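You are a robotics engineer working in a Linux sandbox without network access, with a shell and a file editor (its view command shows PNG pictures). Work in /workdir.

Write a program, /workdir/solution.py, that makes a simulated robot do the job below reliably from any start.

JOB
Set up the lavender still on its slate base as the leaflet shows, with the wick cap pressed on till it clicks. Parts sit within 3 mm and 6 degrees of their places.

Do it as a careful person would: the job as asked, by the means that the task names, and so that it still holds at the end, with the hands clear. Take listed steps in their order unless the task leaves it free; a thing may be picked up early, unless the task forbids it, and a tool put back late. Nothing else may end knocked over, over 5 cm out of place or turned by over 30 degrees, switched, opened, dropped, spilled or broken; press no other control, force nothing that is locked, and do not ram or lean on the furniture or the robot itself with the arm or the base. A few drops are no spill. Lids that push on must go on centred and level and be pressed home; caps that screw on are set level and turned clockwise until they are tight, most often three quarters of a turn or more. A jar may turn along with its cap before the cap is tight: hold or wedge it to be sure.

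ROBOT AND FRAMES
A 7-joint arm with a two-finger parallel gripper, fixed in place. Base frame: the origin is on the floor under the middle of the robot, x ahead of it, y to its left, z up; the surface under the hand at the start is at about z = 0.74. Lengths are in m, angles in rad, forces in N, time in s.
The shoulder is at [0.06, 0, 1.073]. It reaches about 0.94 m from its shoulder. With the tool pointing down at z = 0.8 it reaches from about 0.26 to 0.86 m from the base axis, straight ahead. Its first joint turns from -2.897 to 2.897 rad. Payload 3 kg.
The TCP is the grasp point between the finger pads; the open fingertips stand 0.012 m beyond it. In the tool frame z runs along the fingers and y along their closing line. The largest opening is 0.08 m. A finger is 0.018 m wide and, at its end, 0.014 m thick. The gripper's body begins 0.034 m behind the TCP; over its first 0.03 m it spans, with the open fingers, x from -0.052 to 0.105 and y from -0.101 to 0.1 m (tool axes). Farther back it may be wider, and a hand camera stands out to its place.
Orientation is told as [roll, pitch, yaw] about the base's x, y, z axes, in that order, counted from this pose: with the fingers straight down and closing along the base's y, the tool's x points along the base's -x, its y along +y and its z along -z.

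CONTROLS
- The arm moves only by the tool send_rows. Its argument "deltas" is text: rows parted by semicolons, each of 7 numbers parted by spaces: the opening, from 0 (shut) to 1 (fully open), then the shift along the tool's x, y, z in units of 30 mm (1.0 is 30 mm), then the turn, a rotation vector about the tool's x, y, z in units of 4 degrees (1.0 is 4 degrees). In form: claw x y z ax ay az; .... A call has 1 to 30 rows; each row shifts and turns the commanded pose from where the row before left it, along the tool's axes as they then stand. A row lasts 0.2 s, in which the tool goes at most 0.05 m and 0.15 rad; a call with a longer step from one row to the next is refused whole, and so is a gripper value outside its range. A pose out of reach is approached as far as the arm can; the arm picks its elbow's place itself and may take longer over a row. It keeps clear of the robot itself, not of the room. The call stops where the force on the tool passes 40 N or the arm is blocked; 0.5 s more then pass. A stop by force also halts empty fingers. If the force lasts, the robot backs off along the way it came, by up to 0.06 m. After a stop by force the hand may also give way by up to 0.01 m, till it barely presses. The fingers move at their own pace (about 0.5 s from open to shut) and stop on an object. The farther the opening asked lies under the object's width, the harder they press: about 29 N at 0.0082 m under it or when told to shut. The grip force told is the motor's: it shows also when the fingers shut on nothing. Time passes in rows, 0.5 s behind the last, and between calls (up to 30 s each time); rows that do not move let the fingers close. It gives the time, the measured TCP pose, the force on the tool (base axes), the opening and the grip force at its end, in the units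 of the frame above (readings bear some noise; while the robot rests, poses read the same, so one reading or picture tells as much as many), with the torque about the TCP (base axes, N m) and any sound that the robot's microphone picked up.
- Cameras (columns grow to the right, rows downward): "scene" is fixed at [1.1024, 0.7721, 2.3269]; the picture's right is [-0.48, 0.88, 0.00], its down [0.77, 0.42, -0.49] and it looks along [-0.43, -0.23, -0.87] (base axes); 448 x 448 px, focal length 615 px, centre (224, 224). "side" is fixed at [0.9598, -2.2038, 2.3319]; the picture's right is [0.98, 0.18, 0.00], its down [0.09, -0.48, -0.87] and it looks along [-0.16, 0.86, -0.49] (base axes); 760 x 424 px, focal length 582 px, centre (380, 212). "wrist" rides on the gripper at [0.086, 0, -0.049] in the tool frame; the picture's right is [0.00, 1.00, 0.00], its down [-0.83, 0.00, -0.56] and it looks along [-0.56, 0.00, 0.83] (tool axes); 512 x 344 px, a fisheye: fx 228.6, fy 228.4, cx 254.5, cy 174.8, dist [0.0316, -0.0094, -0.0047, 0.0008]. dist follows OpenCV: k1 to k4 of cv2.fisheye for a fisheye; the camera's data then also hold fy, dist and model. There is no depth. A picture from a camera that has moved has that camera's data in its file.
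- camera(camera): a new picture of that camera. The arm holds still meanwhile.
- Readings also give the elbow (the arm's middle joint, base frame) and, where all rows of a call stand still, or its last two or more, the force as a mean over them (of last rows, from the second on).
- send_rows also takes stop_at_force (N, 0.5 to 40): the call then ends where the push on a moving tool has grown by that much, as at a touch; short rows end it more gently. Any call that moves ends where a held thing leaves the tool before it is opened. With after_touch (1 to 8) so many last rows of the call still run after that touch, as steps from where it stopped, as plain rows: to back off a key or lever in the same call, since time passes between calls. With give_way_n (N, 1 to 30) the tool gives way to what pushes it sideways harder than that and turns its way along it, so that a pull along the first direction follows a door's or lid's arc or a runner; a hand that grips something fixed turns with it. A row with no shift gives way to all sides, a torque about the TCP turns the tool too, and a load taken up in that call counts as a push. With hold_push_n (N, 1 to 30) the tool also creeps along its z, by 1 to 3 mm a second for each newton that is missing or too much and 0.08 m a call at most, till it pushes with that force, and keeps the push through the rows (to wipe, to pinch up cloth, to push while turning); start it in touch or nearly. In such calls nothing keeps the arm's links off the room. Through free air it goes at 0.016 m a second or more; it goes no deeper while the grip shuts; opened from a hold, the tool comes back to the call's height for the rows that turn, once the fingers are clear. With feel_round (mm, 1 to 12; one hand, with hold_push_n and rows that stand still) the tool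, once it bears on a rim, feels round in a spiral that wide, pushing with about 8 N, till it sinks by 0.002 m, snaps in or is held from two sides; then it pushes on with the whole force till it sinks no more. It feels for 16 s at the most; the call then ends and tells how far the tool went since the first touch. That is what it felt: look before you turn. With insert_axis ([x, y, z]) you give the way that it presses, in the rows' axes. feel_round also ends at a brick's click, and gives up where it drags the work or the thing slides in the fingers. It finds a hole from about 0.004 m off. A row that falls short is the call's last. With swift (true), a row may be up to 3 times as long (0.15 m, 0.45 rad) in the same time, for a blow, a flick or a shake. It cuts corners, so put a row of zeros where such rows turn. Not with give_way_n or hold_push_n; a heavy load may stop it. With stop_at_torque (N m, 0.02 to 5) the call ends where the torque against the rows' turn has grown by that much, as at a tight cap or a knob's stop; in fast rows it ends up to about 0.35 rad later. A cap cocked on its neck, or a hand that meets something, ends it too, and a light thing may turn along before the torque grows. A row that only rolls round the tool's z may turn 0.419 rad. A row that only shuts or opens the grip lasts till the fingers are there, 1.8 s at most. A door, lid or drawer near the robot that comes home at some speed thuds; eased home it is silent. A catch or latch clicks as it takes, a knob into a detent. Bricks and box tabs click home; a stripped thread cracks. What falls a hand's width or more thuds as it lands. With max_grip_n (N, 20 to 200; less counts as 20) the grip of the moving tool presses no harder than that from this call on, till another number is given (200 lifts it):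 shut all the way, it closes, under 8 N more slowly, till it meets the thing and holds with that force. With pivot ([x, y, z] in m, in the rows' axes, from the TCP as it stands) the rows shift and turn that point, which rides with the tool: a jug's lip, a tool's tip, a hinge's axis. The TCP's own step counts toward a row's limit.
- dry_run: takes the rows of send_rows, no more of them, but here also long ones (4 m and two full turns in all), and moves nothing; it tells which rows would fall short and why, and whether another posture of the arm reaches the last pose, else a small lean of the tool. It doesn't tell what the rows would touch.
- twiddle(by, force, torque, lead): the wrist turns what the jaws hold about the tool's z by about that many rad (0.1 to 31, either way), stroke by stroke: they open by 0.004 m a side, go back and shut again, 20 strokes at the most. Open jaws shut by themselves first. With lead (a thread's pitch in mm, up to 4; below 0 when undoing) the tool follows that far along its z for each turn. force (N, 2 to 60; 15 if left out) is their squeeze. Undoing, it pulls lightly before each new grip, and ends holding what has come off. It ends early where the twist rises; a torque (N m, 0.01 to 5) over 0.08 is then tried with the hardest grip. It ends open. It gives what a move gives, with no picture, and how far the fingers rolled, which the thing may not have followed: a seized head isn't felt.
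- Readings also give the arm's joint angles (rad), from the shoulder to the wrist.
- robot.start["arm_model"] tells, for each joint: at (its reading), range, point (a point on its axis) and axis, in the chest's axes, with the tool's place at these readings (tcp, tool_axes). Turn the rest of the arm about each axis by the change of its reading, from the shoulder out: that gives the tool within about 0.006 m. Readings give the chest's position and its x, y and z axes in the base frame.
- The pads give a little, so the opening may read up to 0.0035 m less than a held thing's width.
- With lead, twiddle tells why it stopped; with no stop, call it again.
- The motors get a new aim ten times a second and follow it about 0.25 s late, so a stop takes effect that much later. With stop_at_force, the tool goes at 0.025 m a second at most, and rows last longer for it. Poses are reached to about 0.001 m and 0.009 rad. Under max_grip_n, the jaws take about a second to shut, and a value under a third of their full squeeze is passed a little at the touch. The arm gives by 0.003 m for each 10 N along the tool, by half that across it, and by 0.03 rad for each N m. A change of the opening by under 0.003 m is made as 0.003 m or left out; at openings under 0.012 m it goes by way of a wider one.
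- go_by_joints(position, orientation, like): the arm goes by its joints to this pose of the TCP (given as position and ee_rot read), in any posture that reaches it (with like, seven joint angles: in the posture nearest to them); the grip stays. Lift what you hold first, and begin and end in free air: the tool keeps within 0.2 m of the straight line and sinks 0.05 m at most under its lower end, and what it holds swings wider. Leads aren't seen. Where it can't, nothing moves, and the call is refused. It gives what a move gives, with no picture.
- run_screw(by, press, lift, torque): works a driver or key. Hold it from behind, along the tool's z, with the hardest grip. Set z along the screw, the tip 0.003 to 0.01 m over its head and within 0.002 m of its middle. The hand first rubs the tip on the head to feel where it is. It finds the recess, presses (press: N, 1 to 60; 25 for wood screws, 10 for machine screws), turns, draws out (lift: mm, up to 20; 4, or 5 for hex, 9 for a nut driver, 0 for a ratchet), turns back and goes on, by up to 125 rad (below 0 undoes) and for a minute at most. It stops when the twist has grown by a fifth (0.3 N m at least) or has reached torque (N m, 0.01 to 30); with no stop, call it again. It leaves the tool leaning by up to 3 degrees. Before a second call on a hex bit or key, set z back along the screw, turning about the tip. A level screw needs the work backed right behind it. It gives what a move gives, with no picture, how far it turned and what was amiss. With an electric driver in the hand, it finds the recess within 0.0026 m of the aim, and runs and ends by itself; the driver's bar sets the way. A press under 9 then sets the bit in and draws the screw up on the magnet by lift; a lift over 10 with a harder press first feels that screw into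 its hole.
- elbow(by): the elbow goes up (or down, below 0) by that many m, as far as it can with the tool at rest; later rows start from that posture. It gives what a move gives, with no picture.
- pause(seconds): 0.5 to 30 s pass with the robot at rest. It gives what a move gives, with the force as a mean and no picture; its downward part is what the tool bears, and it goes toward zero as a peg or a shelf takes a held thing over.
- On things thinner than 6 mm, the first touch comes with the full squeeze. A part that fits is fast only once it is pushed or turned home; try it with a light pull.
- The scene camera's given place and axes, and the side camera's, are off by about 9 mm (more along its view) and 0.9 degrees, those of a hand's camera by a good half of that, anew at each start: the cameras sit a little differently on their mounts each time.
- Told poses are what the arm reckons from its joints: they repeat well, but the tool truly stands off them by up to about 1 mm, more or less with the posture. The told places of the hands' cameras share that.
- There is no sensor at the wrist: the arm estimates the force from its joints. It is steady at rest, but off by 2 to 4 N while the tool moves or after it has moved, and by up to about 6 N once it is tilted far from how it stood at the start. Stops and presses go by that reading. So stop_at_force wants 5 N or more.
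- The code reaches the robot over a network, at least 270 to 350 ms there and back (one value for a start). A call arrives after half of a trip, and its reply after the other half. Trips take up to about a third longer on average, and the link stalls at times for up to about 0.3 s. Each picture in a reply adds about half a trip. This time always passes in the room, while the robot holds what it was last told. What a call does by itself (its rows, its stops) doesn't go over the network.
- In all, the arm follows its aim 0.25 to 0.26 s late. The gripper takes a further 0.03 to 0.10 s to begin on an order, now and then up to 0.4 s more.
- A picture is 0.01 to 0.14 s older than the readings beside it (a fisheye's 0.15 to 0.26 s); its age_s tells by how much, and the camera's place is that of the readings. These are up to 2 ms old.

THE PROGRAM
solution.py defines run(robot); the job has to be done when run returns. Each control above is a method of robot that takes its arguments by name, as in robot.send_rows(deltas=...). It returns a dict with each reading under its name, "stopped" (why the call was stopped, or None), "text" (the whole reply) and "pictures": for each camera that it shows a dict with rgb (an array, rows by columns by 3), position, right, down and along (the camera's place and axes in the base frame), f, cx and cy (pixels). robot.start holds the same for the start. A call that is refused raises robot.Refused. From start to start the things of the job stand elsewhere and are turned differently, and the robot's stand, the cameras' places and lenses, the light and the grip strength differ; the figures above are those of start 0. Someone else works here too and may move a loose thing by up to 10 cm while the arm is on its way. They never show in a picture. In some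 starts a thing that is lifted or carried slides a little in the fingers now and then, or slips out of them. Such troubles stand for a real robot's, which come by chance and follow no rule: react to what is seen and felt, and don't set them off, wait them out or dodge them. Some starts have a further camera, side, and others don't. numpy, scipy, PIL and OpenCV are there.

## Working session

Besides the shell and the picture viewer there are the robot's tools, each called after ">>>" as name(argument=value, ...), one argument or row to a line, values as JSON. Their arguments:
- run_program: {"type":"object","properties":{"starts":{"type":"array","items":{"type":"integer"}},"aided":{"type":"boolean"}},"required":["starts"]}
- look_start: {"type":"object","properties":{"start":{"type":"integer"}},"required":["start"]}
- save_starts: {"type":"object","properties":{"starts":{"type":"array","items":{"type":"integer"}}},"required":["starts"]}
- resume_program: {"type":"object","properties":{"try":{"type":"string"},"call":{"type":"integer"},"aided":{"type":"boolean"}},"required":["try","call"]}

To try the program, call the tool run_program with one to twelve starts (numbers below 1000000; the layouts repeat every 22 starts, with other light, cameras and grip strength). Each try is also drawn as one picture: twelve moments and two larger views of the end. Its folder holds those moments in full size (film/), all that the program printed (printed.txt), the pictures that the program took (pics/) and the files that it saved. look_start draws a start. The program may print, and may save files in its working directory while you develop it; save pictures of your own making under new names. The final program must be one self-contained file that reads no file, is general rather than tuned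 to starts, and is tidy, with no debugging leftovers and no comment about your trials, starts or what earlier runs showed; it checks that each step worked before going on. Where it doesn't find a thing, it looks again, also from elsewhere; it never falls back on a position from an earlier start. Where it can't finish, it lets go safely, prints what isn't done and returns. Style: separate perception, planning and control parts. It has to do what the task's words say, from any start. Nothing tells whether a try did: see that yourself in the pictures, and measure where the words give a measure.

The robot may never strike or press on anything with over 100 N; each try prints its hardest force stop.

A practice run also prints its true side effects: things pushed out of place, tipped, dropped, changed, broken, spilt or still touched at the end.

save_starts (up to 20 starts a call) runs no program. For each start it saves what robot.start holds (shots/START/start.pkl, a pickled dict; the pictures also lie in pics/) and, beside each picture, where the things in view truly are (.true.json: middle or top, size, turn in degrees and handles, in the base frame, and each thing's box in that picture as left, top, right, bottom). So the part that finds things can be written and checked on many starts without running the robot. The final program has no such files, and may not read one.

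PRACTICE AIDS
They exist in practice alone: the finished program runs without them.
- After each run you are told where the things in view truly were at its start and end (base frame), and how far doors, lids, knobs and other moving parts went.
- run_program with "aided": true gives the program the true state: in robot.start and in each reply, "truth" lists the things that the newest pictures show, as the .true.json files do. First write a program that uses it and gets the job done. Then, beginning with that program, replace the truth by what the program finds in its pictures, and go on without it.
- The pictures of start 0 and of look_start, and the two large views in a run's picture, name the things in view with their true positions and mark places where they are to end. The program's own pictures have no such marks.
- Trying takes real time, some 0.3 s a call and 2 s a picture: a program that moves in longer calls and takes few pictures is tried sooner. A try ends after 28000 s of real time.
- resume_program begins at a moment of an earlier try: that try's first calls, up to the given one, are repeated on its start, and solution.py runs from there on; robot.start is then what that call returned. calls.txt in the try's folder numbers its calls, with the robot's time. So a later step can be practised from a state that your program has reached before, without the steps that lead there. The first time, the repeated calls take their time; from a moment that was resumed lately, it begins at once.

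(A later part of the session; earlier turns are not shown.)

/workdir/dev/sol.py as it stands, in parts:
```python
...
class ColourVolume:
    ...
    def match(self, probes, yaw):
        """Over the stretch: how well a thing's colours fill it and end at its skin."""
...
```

View /workdir/runs/032_start67/film.png

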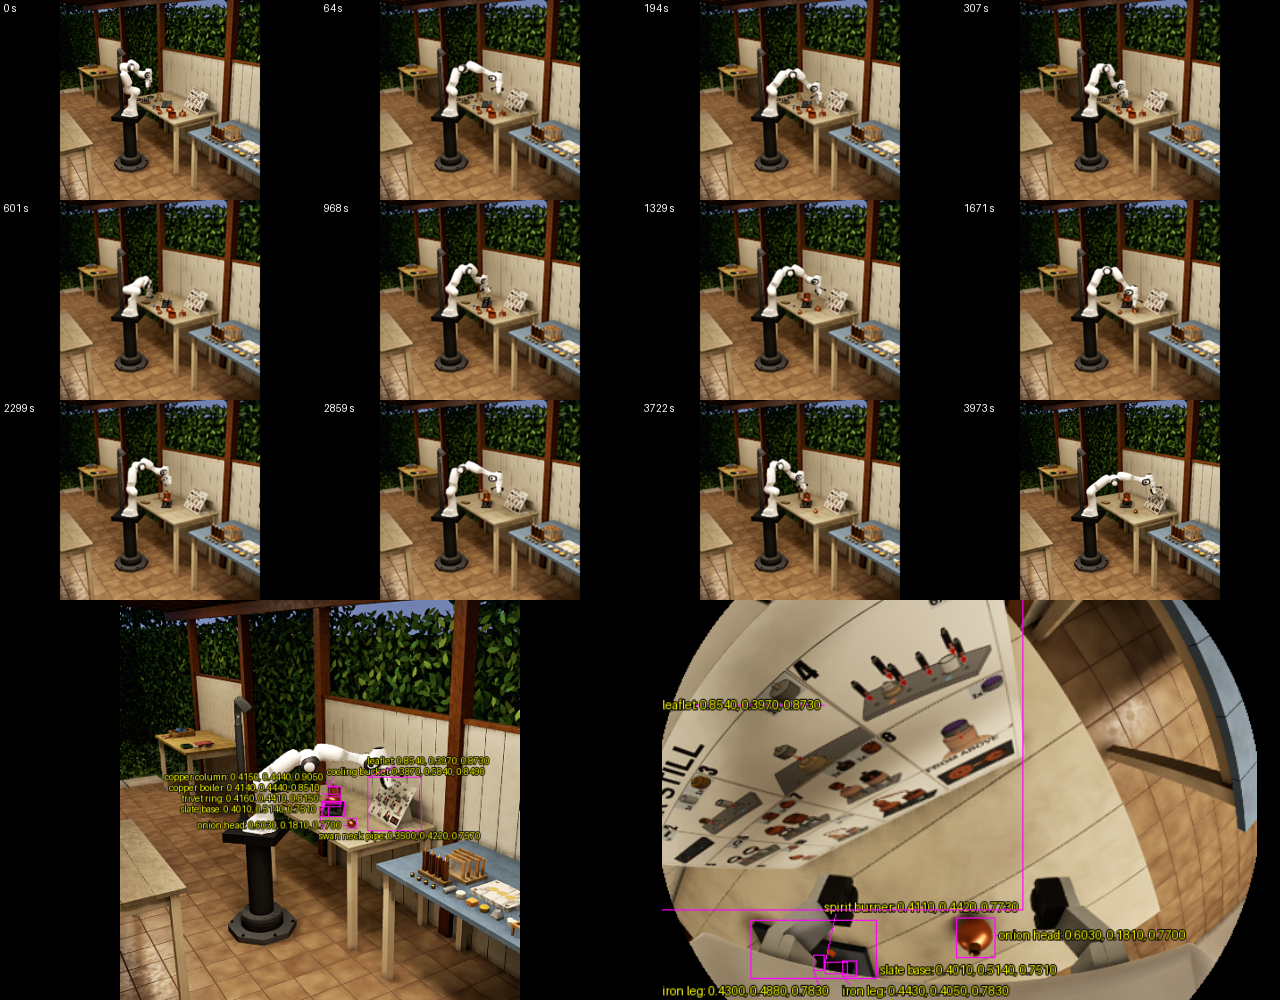

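View /workdir/runs/032_start68/film.png

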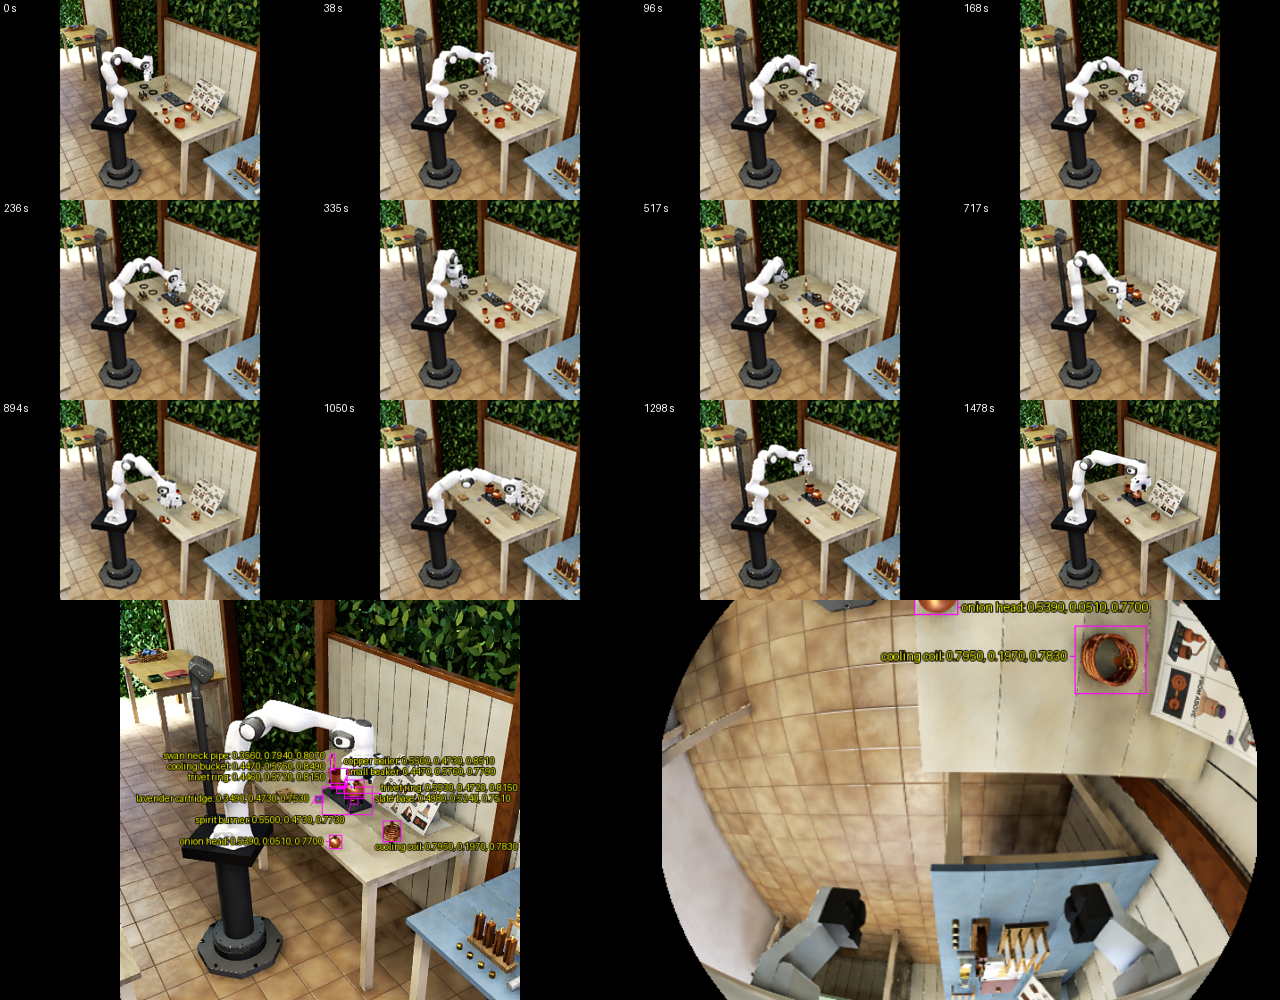

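```bash
cd /workdir/runs; for d in 032_*; do echo $d $(stat -c %y $d/solution.py | cut -c12-19) $(stat -c %y $d/film.png | cut -c12-19); done; cd /workdir/dev; cat > v1.py <<'EOF'
import sys,glob,json,cv2,numpy as np
run=sys.argv[1];a,b,st=map(int,sys.argv[2:5]);cols=int(sys.argv[5]) if len(sys.argv)>5 else 6
fs=sorted(glob.glob(f'/workdir/runs/{run}/pics/*_wrist.png'))[1:]
calls=[l.split() for l in open(f'/workdir/runs/{run}/calls.txt') if 'camera' in l]
w=1536//cols;ims=[]
for i in range(a,min(b,len(fs)),st):
    im=cv2.resize(cv2.imread(fs[i]),(w,w*344//512),interpolation=cv2.INTER_AREA)
    cv2.putText(im,f'{i} c{calls[i][0]} {float(calls[i][1]):.0f}s',(2,12),0,0.42,(0,255,255),1);ims.append(im)
while len(ims)%cols: ims.append(ims[0]*0)
cv2.imwrite('/workdir/view/m.png',np.vstack([np.hstack(ims[k:k+cols]) for k in range(0,len(ims),cols)]));print(len(fs))
EOF
python v1.py 032_start67 88 184 2
```

```text
032_start20 18:43:50 00:00:00
032_start21 18:43:50 00:00:00
032_start66 18:43:51 00:00:00
032_start67 18:44:06 00:00:00
032_start68 18:44:04 00:00:00
032_start69 18:44:06 00:00:00
032_start70 18:44:04 00:00:00
032_start71 18:43:51 00:00:00
348
```

View /workdir/view/m.png

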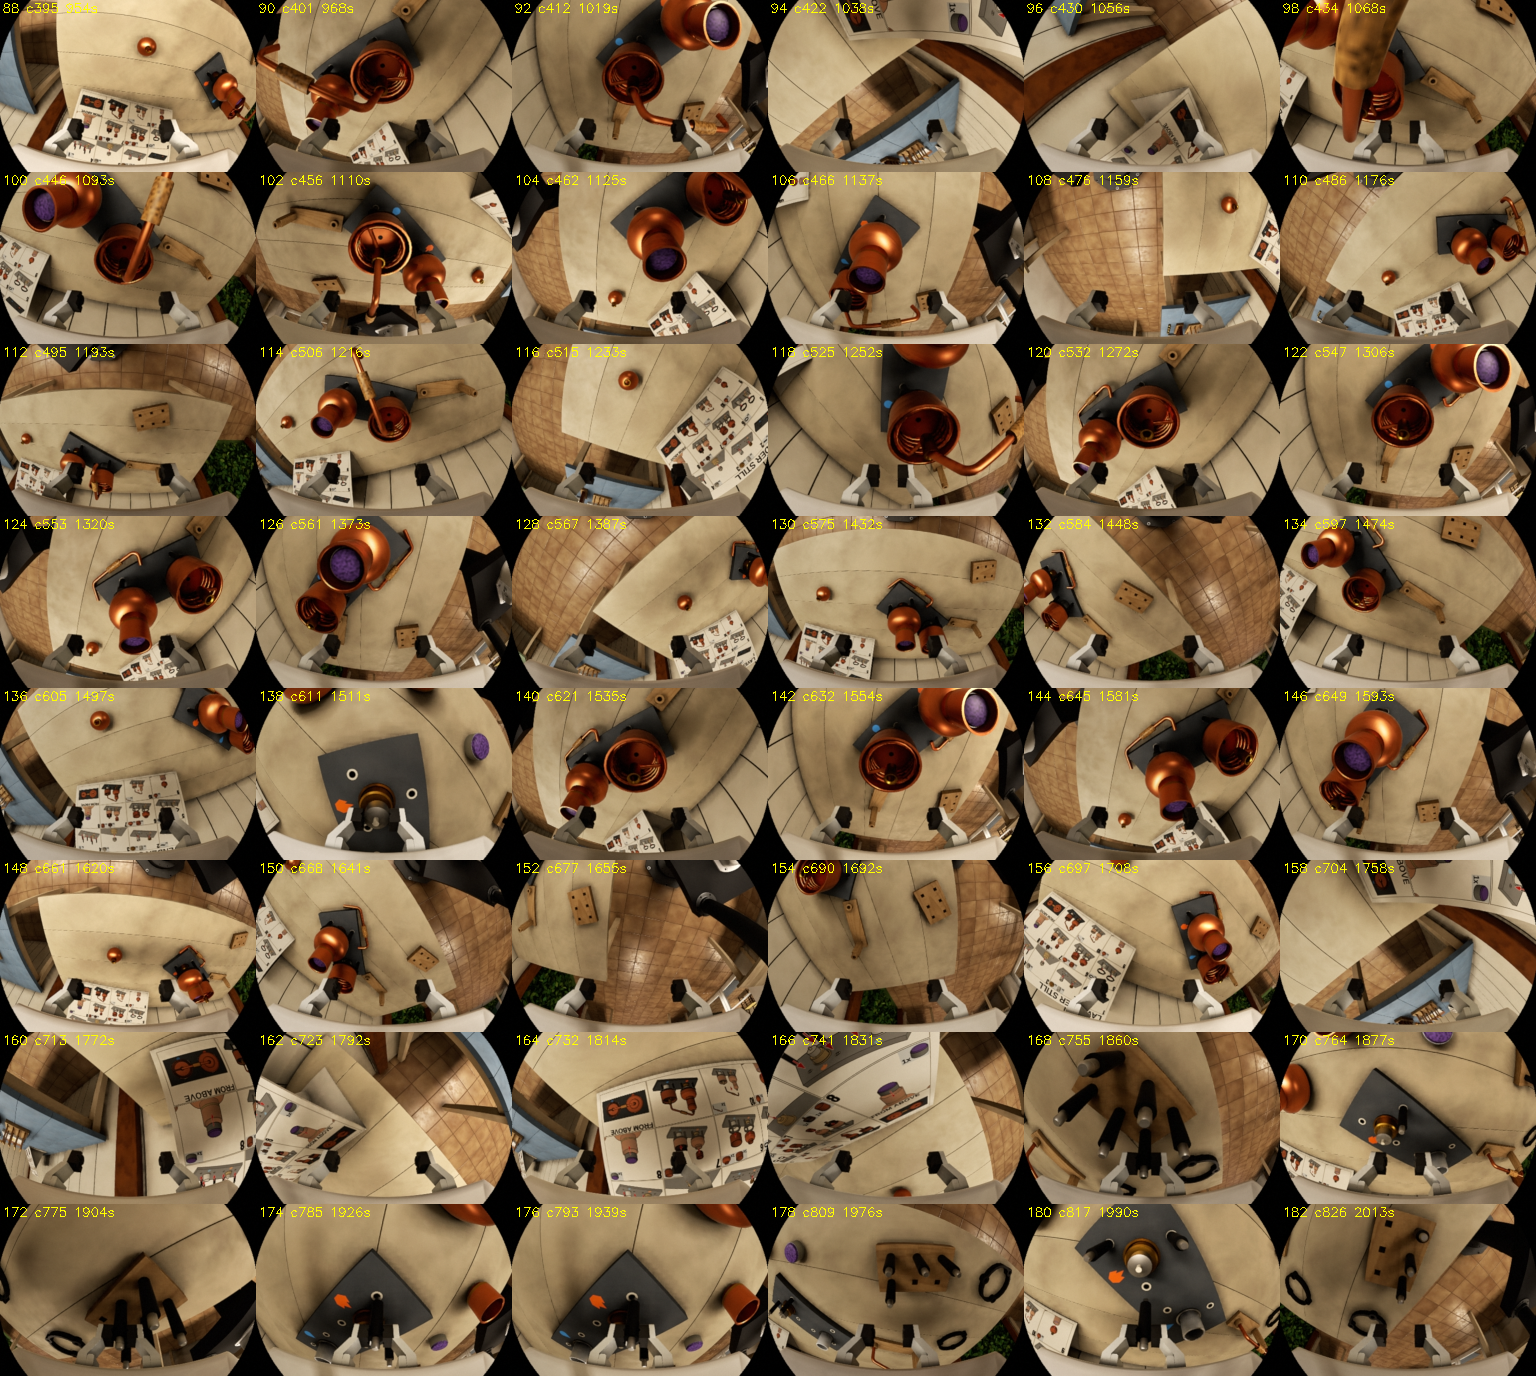

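```bash
cd /workdir/dev; sed -i "s|fs=sorted(glob.glob(f'/workdir/runs/{run}/pics/\*_wrist.png'))\[1:\]|fs=sorted(glob.glob(f'/workdir/runs/{run}/pics/*_wrist.png'),key=lambda f:int(f.split('/')[-1].split('_')[0]))[1:]|" v1.py; python v1.py 032_start67 62 254 3 8; ls -la --time-style=full-iso /workdir/runs/032_start67/pics | tail -1; ls -la --time-style=full-iso /workdir/runs/032_start6[67]/ | cut -c30-100
```

```text
348
-rw-r--r-- 1 agent agent 220879 1970-01-01 00:00:00.000000000 +0000 994_wrist.png


 4096 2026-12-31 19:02:21.976068151 +0000 .
 4096 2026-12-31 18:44:06.136021930 +0000 ..
 9088 1970-01-01 00:00:00.000000000 +0000 calls.txt
 4096 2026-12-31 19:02:20.852068103 +0000 film
43524 1970-01-01 00:00:00.000000000 +0000 film.png
12288 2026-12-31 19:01:56.010645891 +0000 pics
   21 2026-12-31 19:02:00.132067229 +0000 printed.txt
28480 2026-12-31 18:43:51.412642657 +0000 solution.py



 4096 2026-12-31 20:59:55.448365654 +0000 .
 4096 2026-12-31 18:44:06.136021930 +0000 ..
30948 1970-01-01 00:00:00.000000000 +0000 calls.txt
 4096 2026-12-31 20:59:55.320365649 +0000 film
19049 1970-01-01 00:00:00.000000000 +0000 film.png
32768 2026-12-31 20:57:41.573906962 +0000 pics
  673 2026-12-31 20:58:33.072362180 +0000 printed.txt
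28480 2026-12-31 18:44:06.037209487 +0000 solution.py
```

View /workdir/view/m.png

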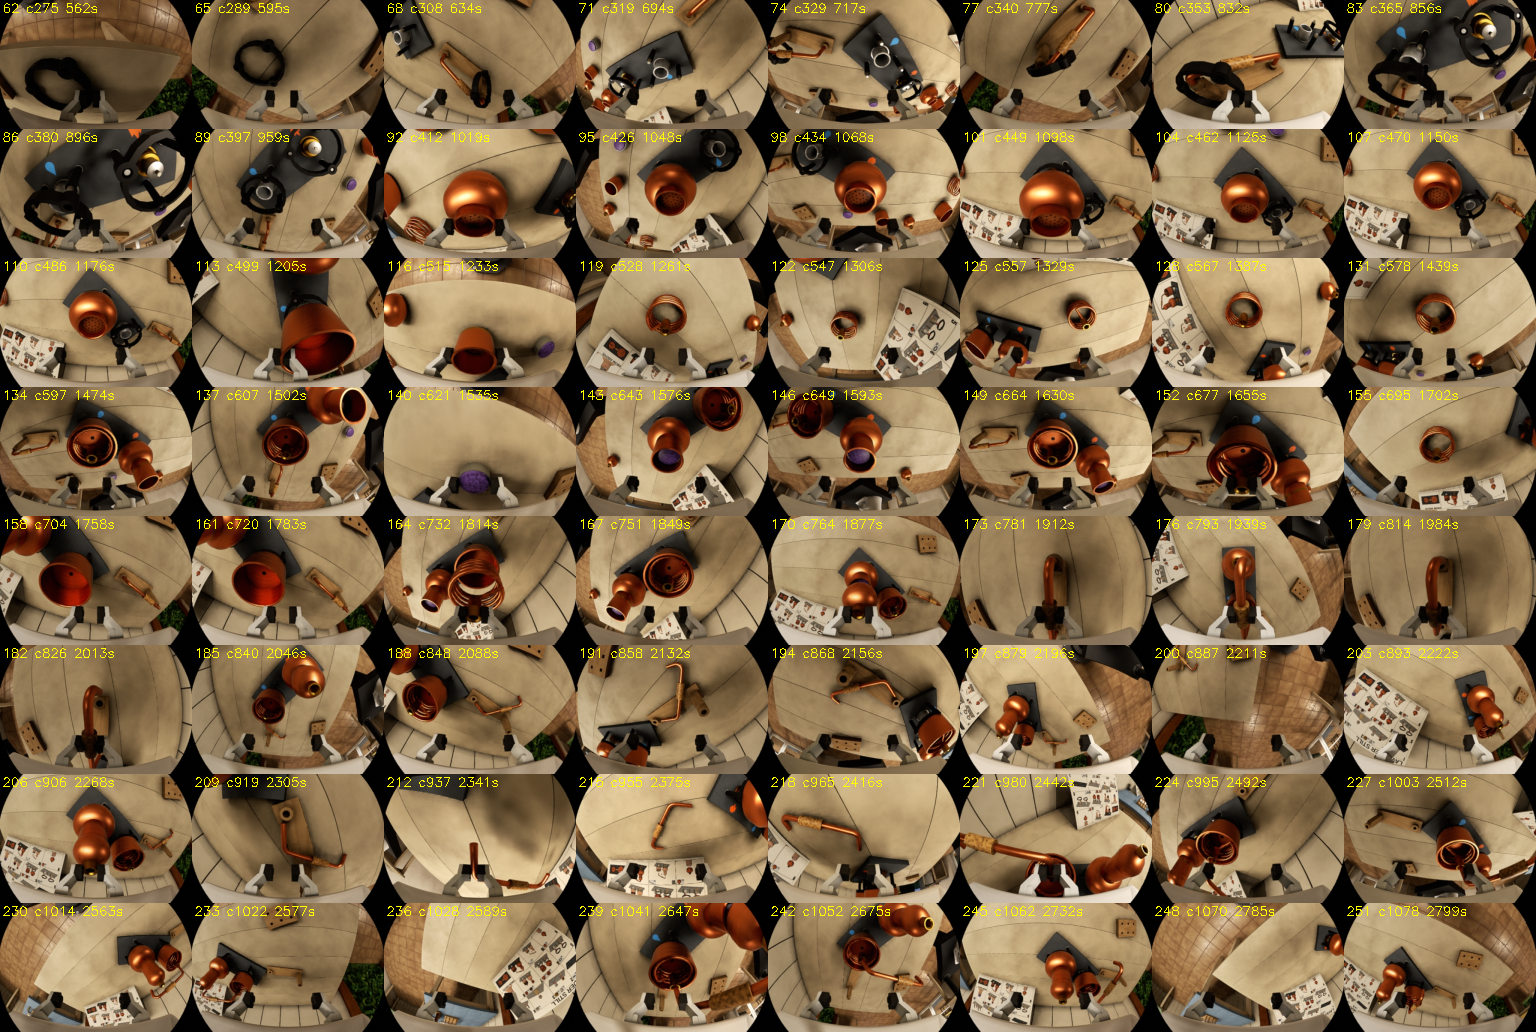

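```bash
cd /workdir; md5sum solution.py dev/final_v1.py; wc -l solution.py; ls; ls runs 2>/dev/null | tail -5
```

```text
e0a4c2c2b4da225eb94e6163a3aa2d5a  solution.py
e0a4c2c2b4da225eb94e6163a3aa2d5a  dev/final_v1.py
2672 solution.py
dev
pics
runs
shots
solution.py
start0
view
032_start67
032_start68
032_start69
032_start70
032_start71
```

```bash
cd /workdir; for d in runs/032_*; do echo $d; tail -1 $d/calls.txt | cut -c1-150; cat $d/printed.txt | cut -c1-200 | head -30; done; nproc; free -g
```

```text
runs/032_start20
506 1076.5 s send_rows
At the beaker: a part slipped out of the fingers.
At the drop ring: a part slipped out of the fingers.
The still is set up.
runs/032_start21
445 933.8 s send_rows
The still is set up.
runs/032_start66
430 883.2 s send_rows
The still is set up.
runs/032_start67
1380 3973.3 s send_rows
At the drop ring: a part slipped out of the fingers.
At the drop ring: there is no clear route.
At the boiler: the boiler may sit badly.
At the boiler: the boiler may sit badly.
At the coil: a part slipped out of the fingers.
At the coil: the coil may sit badly.
At the cartridge: the fingertips didn't meet the part where it should be.
At the pipe: the pipe won't go in.
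At the coil: a part isn't where it was.
At the bucket: the fingers didn't get hold of a part.
At the bucket: the fingers didn't get hold of a part.
At the bucket: the fingers didn't get hold of a part.
Stopped: the drop ring has been tried often enough.
Not done: drop ring, bucket, coil, head, pipe.
runs/032_start68
618 1477.5 s send_rows
At the column: a part slipped out of the fingers.
At the column: a part slipped out of the fingers.
At the column: the column is missing.
At the column: the column is missing.
At the column: the column is missing.
Stopped: the column has been tried often enough.
Not done: column, coil, cartridge, head, pipe.
runs/032_start69
597 1318.1 s send_rows
At the leg 1: a part slipped out of the fingers.
At the leg 6: a part slipped out of the fingers.
At the bucket: the fingers didn't get hold of a part.
At the bucket: a part slipped out of the fingers.
The still is set up.
runs/032_start70
446 925.0 s send_rows
The still is set up.
runs/032_start71
450 902.1 s send_rows
The still is set up.
2
               total        used        free      shared  buff/cache   available
Mem:               3           0           3           0           0           3
Swap:              0           0           0
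```

```bash
cd /workdir; cat dev/src/f1_job.py
```

```text
# ======================================================================================
# The job
# ======================================================================================

class Scout:
    """Carries the camera about to find things."""

    SURVEY_HEIGHT = 1.05
    # Azimuth (degrees) and distance from the shoulder.
    SURVEY_STOPS = [(0, 0.40), (24, 0.40), (48, 0.40), (72, 0.40), (96, 0.40),
                    (92, 0.62), (70, 0.62), (48, 0.62), (26, 0.62), (4, 0.62)]
    SURVEY_STRETCH = (0.4, 0.4), 0.6
    # Over a spot: drawn in by, twist, pitch.
    CALIBRATION_STOPS = [(0.03, -1.4, 0), (0, 0, 0.35), (0.05, 0, -0.15),
                         (0, 1.5, 0), (0, 3.0, 0), (0, 3.0, -0.3)]
    ROUND_STOPS = [(0, -1.4, 0), (0.02, 0, 0), (0, 1.5, 0), (0, 3.0, 0)]
    # Where a stop is hard to reach: higher by, leaning outward by, drawn in by.
    MAKESHIFTS = np.array(list(itertools.product(
        (0, 0.04, 0.08, 0.12), (0, 0.15, 0.3, 0.45), (0, -0.05, 0.05, 0.1))))

    def __init__(self, station):
        self.station, self.scene, self.surveys = station, station.scene, 0

    def views_from(self, tools):
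        station, views = self.station, []
        station.hand.set_fingers(Hand.SPAN)
        for tool in tools:
            path = station.route(tool)
            try:
                if path is not None:
                    station.hand.travel(path)
                    views.append(station.camera.look())
            except Blocked:
                station.hand.withdraw()
        return views

    def survey(self):
        """Views of the whole table, from other places each time."""
        aside, twist = [(0, 0), (10, 0.7), (-8, -0.7)][self.surveys % 3]
        self.surveys += 1
        arm, height = self.station.arm, self.SURVEY_HEIGHT
        return self.views_from(arm.tool_at(np.radians(azimuth + aside), distance, height, twist)
                               for azimuth, distance in self.SURVEY_STOPS)

    def look_round(self, spot, stops=ROUND_STOPS):
        """Close views of a spot from all sides. Where the arm needs it, the hand stays
        higher, leans outward or stands off the spot."""
        arm, scene, tools = self.station.arm, self.scene, []
        azimuth, distance = arm.polar(pose(spot) @ DOWN)[:2]
        tops = [body.cloud()[:, 2].max() for body in scene.near(pose(spot))
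                if body.shape is not LEAFLET]
        height = max(0.16, max(tops, default=0) + 0.045 - scene.level)
        costs = np.abs(self.MAKESHIFTS) @ [10, 2, 10]
        for drawn_in, twist, pitch in stops:
            options = []
            for rise, lean, off in self.MAKESHIFTS:
                back = drawn_in + off + (height + rise) * np.tan(lean)
                options.append(arm.tool_at(azimuth, distance - back, scene.level + height + rise,
                                           twist, -lean * np.sin(twist),
                                           pitch - lean * np.cos(twist)))
            tools.append(options[np.argmin(0.4 * arm.solve(options)[0] + costs)])
        return self.views_from(tools)

    def explore(self):
        """Finds the slate, calibrates the camera on it and finds the parts."""
        camera, scene = self.station.camera, self.scene
        for _ in range(4):
            scene.slate, scene.fixtures = None, []
            views = self.survey()
            camera.learn_colours(views)
            if self.find_base(views) and self.calibrate(views):
                break
        else:
            raise Trouble("the slate wasn't found")
        found = scene.take_stock(views, *self.SURVEY_STRETCH) or self.follow_leads([])
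        if not (found or any(self.search() for _ in range(3))):
            raise Trouble(f"not to be found: {', '.join(step.name for step in scene.missing())}")

    def find_base(self, views):
        scene = self.scene
        volume = ColourVolume(views, *self.SURVEY_STRETCH, scene.level)
        scene.slate = find_slate(volume, views)
        if scene.slate:
            scene.fixtures += filter(None, [find_leaflet(volume, views, [scene.slate])])
        return scene.slate

    def calibrate(self, earlier_views):
        views = self.look_round(self.scene.slate.middle, self.CALIBRATION_STOPS)
        camera, slate = self.station.camera, self.scene.slate
        for _ in range(3):
            mount, slate, spread = calibrate(views, slate)
            dev_note("cal", spread=spread, mount=mount, slate=slate.frame)  # DEV
            camera.remount(mount if spread < 2 else CAMERA_MOUNT, views + earlier_views)
        self.scene.slate = slate
        return spread < 0.35

    def examine(self, spot, visited):
        visited.append(spot[:2])
        views = self.look_round(spot)
        self.scene.inspect_near(views, spot)
        return bool(views) and self.scene.take_stock(views, spot, 0.22)

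    def follow_leads(self, visited):
        """Looks closer at the likeliest spots not yet visited, till all is accounted for."""
        for _ in range(3):
            lead, _ = best_of(fit for fit in self.scene.leads if all(
                np.linalg.norm(fit[0].middle[:2] - spot) > 0.05 for spot in visited))
            if lead is None:
                return False
            if self.examine(lead.middle, visited):
                return True
        return False

    def search(self, spot=None):
        """Looks round the spot and then, while something is missing, all over the table.
        Tells whether everything is accounted for."""
        scene, visited = self.scene, []
        scene.leads, scene.hunches = [], []
        return (spot is not None and (self.examine(spot, visited) or self.follow_leads(visited))
                or scene.take_stock(self.survey(), *self.SURVEY_STRETCH)
                or self.follow_leads(visited) or scene.go_by_hunches())


class Fitter:
    """Takes parts and sets them down. The load is the held part in the tool's frame."""

    SEATED = 1.8 * MM

    def __init__(self, station):
        self.station, self.hand, self.scene = station, station.hand, station.scene
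        self.look = station.camera.look
        self.transfer, self.load, self.load_as_taken = None, None, None
        self.nudges = 0

    # ---- Taking a part -------------------------------------------------------------------

    def line_up(self, plan):
        """Brings the hand over the part of the transfer that `plan` gives and finds the part
        there exactly. Where it turns out to be turned or shifted, plans again."""
        scene, turn = self.scene, np.pi
        for _ in range(5):
            self.transfer = transfer = plan()
            if transfer is None:
                raise Trouble("there is no way to take the part")
            expected, grip = transfer.body, transfer.grip
            self.hand.set_fingers(grip.opening)
            self.station.go(grip.backed_off(transfer.tool(expected)))
            if not (expected.stands and expected.shape in (RING, COIL)):
                turn = 0.12
            views, others = [self.look()], scene.near(expected.frame, expected)
            body, quality = settle(expected, views, 6 * MM, others, turn)
            if quality < 0.55:
                body, quality = best_of([(body, quality), settle(expected, views, 14 * MM, others)])
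            dev_note("look", body=body, was=expected, quality=quality, grip=grip.tool, cost=transfer.cost, to=transfer.step and transfer.step.name)  # DEV
            if quality < PLAUSIBLE:
                raise Trouble("a part isn't where it was", expected.middle)
            body = trued(body, views, others)
            scene.loose[scene.loose.index(expected)] = transfer.body = body
            if (angle_between(expected.frame, body.frame) < 0.1
                    and gap(expected.frame, body.frame) < 7 * MM):
                return transfer
            turn = 0.12
        raise Trouble("a part can't be made out", expected.middle)

    def take(self):
        hand, transfer = self.hand, self.transfer
        body, grip = transfer.body, transfer.grip
        goal = transfer.tool(body)
        way = goal[:3, :3] @ grip.way
        hand.approach(goal, np.array([40, 22, 8, 0]) * MM, way)
        if gap(hand.tool, goal) > 2.5 * MM or not hand.grasp(grip):
            hand.set_fingers(grip.opening)
            hand.withdraw(way=way)
            raise Blocked("the fingers didn't get hold of a part", body.middle)
        view = self.look()
        self.scene.forget(body)
        held = inverse(view.tool) @ body.frame @ transfer.turn
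        dev_note("shut", held=held, shown=refine(body, [view], IN_SEAT)[1])  # DEV
        centred = (inverse(grip.tool) - held)[1, 3]
        self.load = self.load_as_taken = Body(body.shape, shifted(held, (0, centred, 0)))
        hand.withdraw(way=body.frame[:3, 2] if tilt_of(body.frame) < 0.7 else UP)

    # ---- Setting it down -----------------------------------------------------------------

    def check_load(self, touched):
        view = self.look()
        self.load = fit_load(self.load, view, self.scene.near(view.tool), touched)
        return view

    def carry(self, target, depth, again):
        """Brings the load over the target. Gives a view from there."""
        self.station.go(raised(target @ inverse(self.load.frame), depth + HEADROOM), self.load)
        return self.check_load(touched=again)

    def slate_in(self, view, *in_front):
        """The slate as the view shows it, or as it was last seen if it is out of sight."""
        scene, others = self.scene, [*in_front, *self.scene.built()]
        if Outline(view, scene.slate, others).outer.sum() < 15:
            return scene.slate
        guess, _ = search(scene.slate, [view], shifts_within(4 * MM, MM), others)
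        kept, moved = (refine(slate, [view], ON_TABLE, others) for slate in (scene.slate, guess))
        slate, shown = moved if moved[1] > kept[1] + 0.06 else kept
        dev_note("slate", slate=slate, was=scene.slate, shown=shown)  # DEV
        if shown < 0.45:
            raise Trouble("the slate isn't where it was", scene.slate.middle)
        if gap(slate.frame, scene.slate.frame) > 1.5 * MM:
            scene.slate = slate
        return slate

    def insert(self, target, depth, feel):
        """Lowers the load into its seat at the target. Gives how far it then stands proud,
        or how far a push made it slip past the seat. A push would only tilt the pipe."""
        hand, goal = self.hand, target @ inverse(self.load.frame)

        def proud():
            return (hand.tool @ self.load.frame - target)[2, 3]

        heights = [depth + height * MM for height in (16, 8, 2.5)]
        heights += [height * MM for height in (20, 8, 3) if depth > 30 * MM]
        if hand.approach(goal, heights) and not hand.sink((hand.tool - goal)[2, 3] + 8 * MM):
            self.load = self.load_as_taken
            dev_note("sunk", touched=False)  # DEV
            return np.inf
        dev_note("sunk", proud=proud() * 1000, miss=(hand.tool @ self.load.frame - target)[:3, 3])  # DEV
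        if proud() > self.SEATED:
            self.check_load(touched=True)
        if proud() <= self.SEATED:
            return proud()
        if self.load.shape is not PIPE:
            hand.press(10)
            dev_note("pushed", proud=proud() * 1000)  # DEV
        if proud() > self.SEATED and feel:
            hand.press(10, rows=5, feel_round=4)
            dev_note("felt", proud=proud() * 1000, text=hand.reading["text"])  # DEV
        return abs(proud())

    def hover(self, target):
        """Lowers the load to a target at which it is to touch nothing."""
        goal = target @ inverse(self.load.frame)
        return 0.0 if self.hand.approach(goal, np.array([24, 16, 11, 5, 0]) * MM) else np.inf

    def install(self):
        scene, hand, step = self.scene, self.hand, self.transfer.step
        turn = inverse(raised(scene.slate.frame @ step.place, step.drop)) @ self.transfer.target
        place = scene.seat(step) @ turn
        for attempt in range(3):
            view = self.carry(scene.slate.frame @ place, step.depth, again=attempt > 0)
            slate = self.slate_in(view, Body(step.shape, view.tool @ self.load.frame))
            if step.drop:
                proud = self.hover(raised(slate.frame @ place, step.drop))
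            else:
                proud = self.insert(slate.frame @ place, step.depth, feel=attempt > 0)
            if (proud < np.clip(0.4 * step.depth, 3 * MM, 4.5 * MM)
                    or step.shape is CAP and hand.heard_click):
                break
            hand.withdraw(step.depth + HEADROOM)
        else:
            raise Trouble(f"the {step.name} won't go in", slate.middle)
        hand.let_go(self.transfer.grip)
        scene.placed[step.name] = Body(step.shape, place)
        if not step.drop and (proud > self.SEATED and step.shape is not CAP
                              or self.measure(step) > SITS_WELL):
            raise Trouble(f"the {step.name} may sit badly", (slate.frame @ place)[:3, 3])

    def set_down(self, target, anyway=False):
        """Sets the load down on the table or in a holder; it has to be found again."""
        for attempt in range(3):
            if attempt:
                self.hand.withdraw(SETTING_DEPTH + HEADROOM)
            self.carry(target, SETTING_DEPTH, again=attempt > 0)
            if self.insert(target, SETTING_DEPTH, feel=attempt > 0) < 6 * MM:
                break
        else:
            if not anyway:
                raise Blocked("a part can't be set down there", target[:3, 3])
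        self.hand.let_go(self.transfer.grip)
        self.scene.last_rests[self.load.shape].append(target)

    # ---- Finishing and checking a step ---------------------------------------------------

    def measure(self, step):
        """The placed part, as a view from where the hand is shows it."""
        scene, view = self.scene, self.look()
        slate, others = self.slate_in(view), scene.built(step.name)
        part = Body(step.shape, slate.frame @ scene.placed[step.name].frame)
        part, _ = search(part, [view], shifts_within(3 * MM if step.drop else MM, 0.5 * MM), others)
        part, shown = refine(part, [view], IN_SEAT, others)
        part = trued(part, [view], others)
        dev_note("measure", off=inverse(slate.frame @ step.place) @ part.frame, shown=shown, misfit=misfit(part.frame, slate.frame @ scene.aim(step), step.shape))  # DEV
        if step.shape is BEAKER: dev_note("mouth", shown=mouth_shown(part, [view]))  # DEV
        if shown < LEAST_SHOWN[step.shape] or not looks_right(part, view, others):
            raise Trouble(f"the {step.name} isn't seen in its place", part.middle)
        scene.placed[step.name] = Body(step.shape, inverse(slate.frame) @ part.frame)
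        return misfit(part.frame, slate.frame @ scene.aim(step), step.shape)

    def stance_over(self, step, height, opening, frame=None, asides=(0,)):
        """Brings the hand over a placed part, or over another frame on the slate. Gives the
        pose at which the lowest edge of the fingertips is at this height on its axis, or
        else off it by one of `asides`."""
        frame = self.scene.placed[step.name].frame if frame is None else frame
        part, grips = Body(step.shape, self.scene.slate.frame @ frame), []
        for pitch, aside in itertools.product(np.radians(range(-32, 33, 8)), asides):
            edge = pose((aside * np.sign(pitch), 0, height)) @ tip(pitch) @ DOWN
            tool = edge @ pose((9 * MM * np.sign(pitch), 0, -12 * MM))
            grips.append(Grip(tool, opening - 14 * MM, upward(tool), 20 * aside))
        planner = self.station.planner(step.name)
        transfer = planner.transfer([part], grips, part.frame @ part.shape.turns())
        if transfer is None:
            raise Trouble(f"the {step.name} can't be reached")
        self.hand.set_fingers(opening)
        self.station.go(raised(transfer.tool(part), 30 * MM))
        return transfer.tool(part)

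    def touch(self, goal):
        hand = self.hand
        if hand.approach(goal, np.array([16, 8, 3]) * MM) and hand.sink(8 * MM):
            return
        hand.withdraw()
        raise Trouble("the fingertips didn't meet the part where it should be")

    def press_home(self, step):
        """Presses on the cap, to both sides of its wick, till it clicks."""
        hand = self.hand
        self.touch(self.stance_over(step, 18 * MM, 12.5 * MM))
        for force in (12, 18, 22, 26, 30):
            if hand.heard_click:
                break
            hand.press(force)
        dev_note("pressed", clicked=hand.heard_click, force=force)  # DEV
        hand.withdraw()
        if not hand.heard_click:
            raise Trouble(f"the {step.name} didn't click")

    def centre(self, step):
        """Slides a part that was let fall to the middle of its place with a light touch."""
        scene = self.scene
        self.touch(self.stance_over(step, step.shape.high[2], 0, asides=np.arange(0, 13, 4) * MM))
        off = (scene.placed[step.name].frame - step.place)[:3, 3] * [1, 1, 0]
        self.hand.press(4, -scene.slate.frame[:3, :3] @ off)
        self.hand.withdraw()
        self.hand.set_fingers(Hand.SPAN)

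    def topple(self, step):
        """Tips a part that fell on its side onto its foot, by a stroke over the edge that
        stands out of the seat."""
        scene, hand = self.scene, self.hand
        axis = scene.placed[step.name].frame[:3, 2]
        beside = shifted(step.place, 38 * MM * axis)
        start = raised(self.stance_over(step, step.depth + 4 * MM, 0, beside), -2 * MM)
        end = shifted(start, -44 * MM * scene.slate.frame[:3, :3] @ axis)
        if hand.approach(start, np.array([16, 8, 3, 0]) * MM):
            hand.follow(straight(start, end, 3 * MM), stop_at_force=6)
        hand.withdraw()
        hand.set_fingers(Hand.SPAN)
        scene.placed[step.name] = Body(step.shape, step.place)

    def finish(self, step):
        """Does what is left to do for a part that has been placed."""
        if step.shape is CAP and not self.hand.heard_click:
            self.press_home(step)
        if step.drop:
            if tilt_of(self.scene.placed[step.name].frame) > 1:
                self.topple(step)
            for _ in range(5):
                if self.measure(step) < min(0.4 + 0.08 * self.nudges, 1):
                    return
                self.nudges += 1
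                self.centre(step)
            raise Trouble(f"the {step.name} sits badly")


class Job:
    """Takes the leaflet's steps in their order and deals with what goes wrong."""

    ROUNDS_A_STEP, VAIN_SEARCHES = 12, 4

    def __init__(self, robot):
        self.station = Station(robot)
        self.scout, self.fitter = Scout(self.station), Fitter(self.station)
        self.hand, self.scene = self.station.hand, self.station.scene
        self.strategy = Strategy(self.station.arm, self.scene, self.hand)
        self.looked_ahead = False

    def undone(self):
        return [step for step in self.scene.steps if step.name not in self.scene.finished]

    def move_part(self, plan):
        """One transfer, as `plan` gives it. If it fails, the part goes back to where it was."""
        fitter = self.fitter
        try:
            transfer = fitter.line_up(plan)
            fitter.take()
            if transfer.step:
                fitter.install()
            else:
                fitter.set_down(transfer.target, anyway=tilt_of(transfer.target) > 1)
                self.scout.search(apply(transfer.target, transfer.body.shape.middle))
        except Trouble as trouble:
            if isinstance(trouble, Blocked) or self.hand.held_width:
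                self.strategy.shunned.append(fitter.transfer)
            if self.hand.held_width:
                self.hand.withdraw(30 * MM)
                fitter.set_down(transfer.body.frame @ transfer.turn, anyway=True)
                self.scene.loose.append(transfer.body)
            body = fitter.transfer and fitter.transfer.body
            if body in self.scene.loose and not body.stands:
                self.scene.forget(body)
            raise

    def look_ahead(self):
        """Before the still grows tall, moves a part out from behind it."""
        body = self.strategy.part_walled_in()
        self.looked_ahead = body is None or self.strategy.aside(body) is None
        if not self.looked_ahead:
            self.move_part(lambda: self.strategy.aside(self.scene.loose_near(body)))

    def advance(self):
        """Finishes a part that has been placed, or else moves the next one."""
        undone = self.undone()
        step = next((step for step in undone if step.name in self.scene.placed), undone[0])
        if step.name in self.scene.placed:
            self.fitter.finish(step)
            self.scene.finished.add(step.name)
            self.strategy.shunned.clear()
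        elif step.shape is LEG and not self.looked_ahead:
            self.look_ahead()
        else:
            self.move_part(lambda: self.strategy.next_transfer(step))
        if not self.undone():
            self.scout.search(self.scene.slate.middle)

    def run(self):
        self.scout.explore()
        rounds, in_vain = Counter(), 0
        while self.undone():
            name = self.undone()[0].name
            DEV["step"] = name  # DEV
            dev_state(self)  # DEV
            rounds[name] += 1
            if rounds[name] > self.ROUNDS_A_STEP or in_vain >= self.VAIN_SEARCHES:
                raise Trouble(f"the {name} has been tried often enough")
            try:
                self.advance()
            except Trouble as trouble:
                print(f"At the {name}: {trouble}.")
                dev_note("trouble", what=str(trouble), tool=self.hand.tool)  # DEV
                dev_scene(self.scene, "before")  # DEV
                spot = self.hand.tool[:3, 3] if trouble.spot is None else trouble.spot
                self.step_back(40 * MM)
                in_vain = 0 if self.scout.search(spot) else in_vain + 1

    def step_back(self, height=0.1):
        """Sets down whatever is still held, and takes the hand away."""
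        hand = self.hand
        if hand.held_width:
            hand.sink(hand.tool[2, 3] - self.scene.level)
            hand.set_fingers(hand.width + 14 * MM)
        hand.withdraw(height)


def run(robot):
    DEV["on"] = True; DEV["start"] = {k: v for k, v in robot.start.items() if k in ("arm_model", "chest position")}  # DEV
    job = Job(robot)
    for part in (job.run, job.step_back):
        try:
            part()
        except (Trouble, robot.Refused) as trouble:
            print(f"Stopped: {trouble}.")
    undone = [step.name for step in job.undone()]
    print(f"Not done: {', '.join(undone)}." if undone else "The still is set up.")
```

```bash
cd /workdir; for d in runs/032_*; do echo $d $(stat -c %y $d/calls.txt | cut -c12-19) $(ls $d/pics | wc -l) $(stat -c %y $(ls $d/pics/*.png | head -1) | cut -c12-19) $(stat -c %y $(ls $d/pics/*.png | tail -1) | cut -c12-19); done; ls runs/032_start67; python3 - <<'E'
import re
for s in (67,68,66):
    L=[l.split() for l in open(f'/workdir/runs/032_start{s}/calls.txt') if re.match(r'\d+ ',l)]
    t=[float(l[1]) for l in L]
    big=[(int(L[i][0]),round(t[i]-t[i-1])) for i in range(1,len(t)) if t[i]-t[i-1]>20]
    print(s,len(big),big)
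E
```

```text
runs/032_start20 00:00:00 228 00:00:00 00:00:00
runs/032_start21 00:00:00 194 00:00:00 00:00:00
runs/032_start66 00:00:00 192 00:00:00 00:00:00
runs/032_start67 00:00:00 702 00:00:00 00:00:00
runs/032_start68 00:00:00 346 00:00:00 00:00:00
runs/032_start69 00:00:00 270 00:00:00 00:00:00
runs/032_start70 00:00:00 196 00:00:00 00:00:00
runs/032_start71 00:00:00 198 00:00:00 00:00:00
calls.txt
film
film.png
pics
printed.txt
solution.py
67 29 [(45, 32), (315, 31), (330, 31), (345, 32), (402, 31), (558, 31), (572, 31), (701, 32), (896, 24), (1004, 26), (1033, 27), (1057, 31), (1067, 31), (1092, 31), (1121, 31), (1146, 31), (1159, 31), (1176, 32), (1197, 31), (1209, 31), (1236, 32), (1258, 31), (1269, 31), (1294, 32), (1316, 31), (1326, 31), (1349, 31), (1365, 31), (1380, 34)]
68 1 [(44, 32)]
66 1 [(44, 31)]
```

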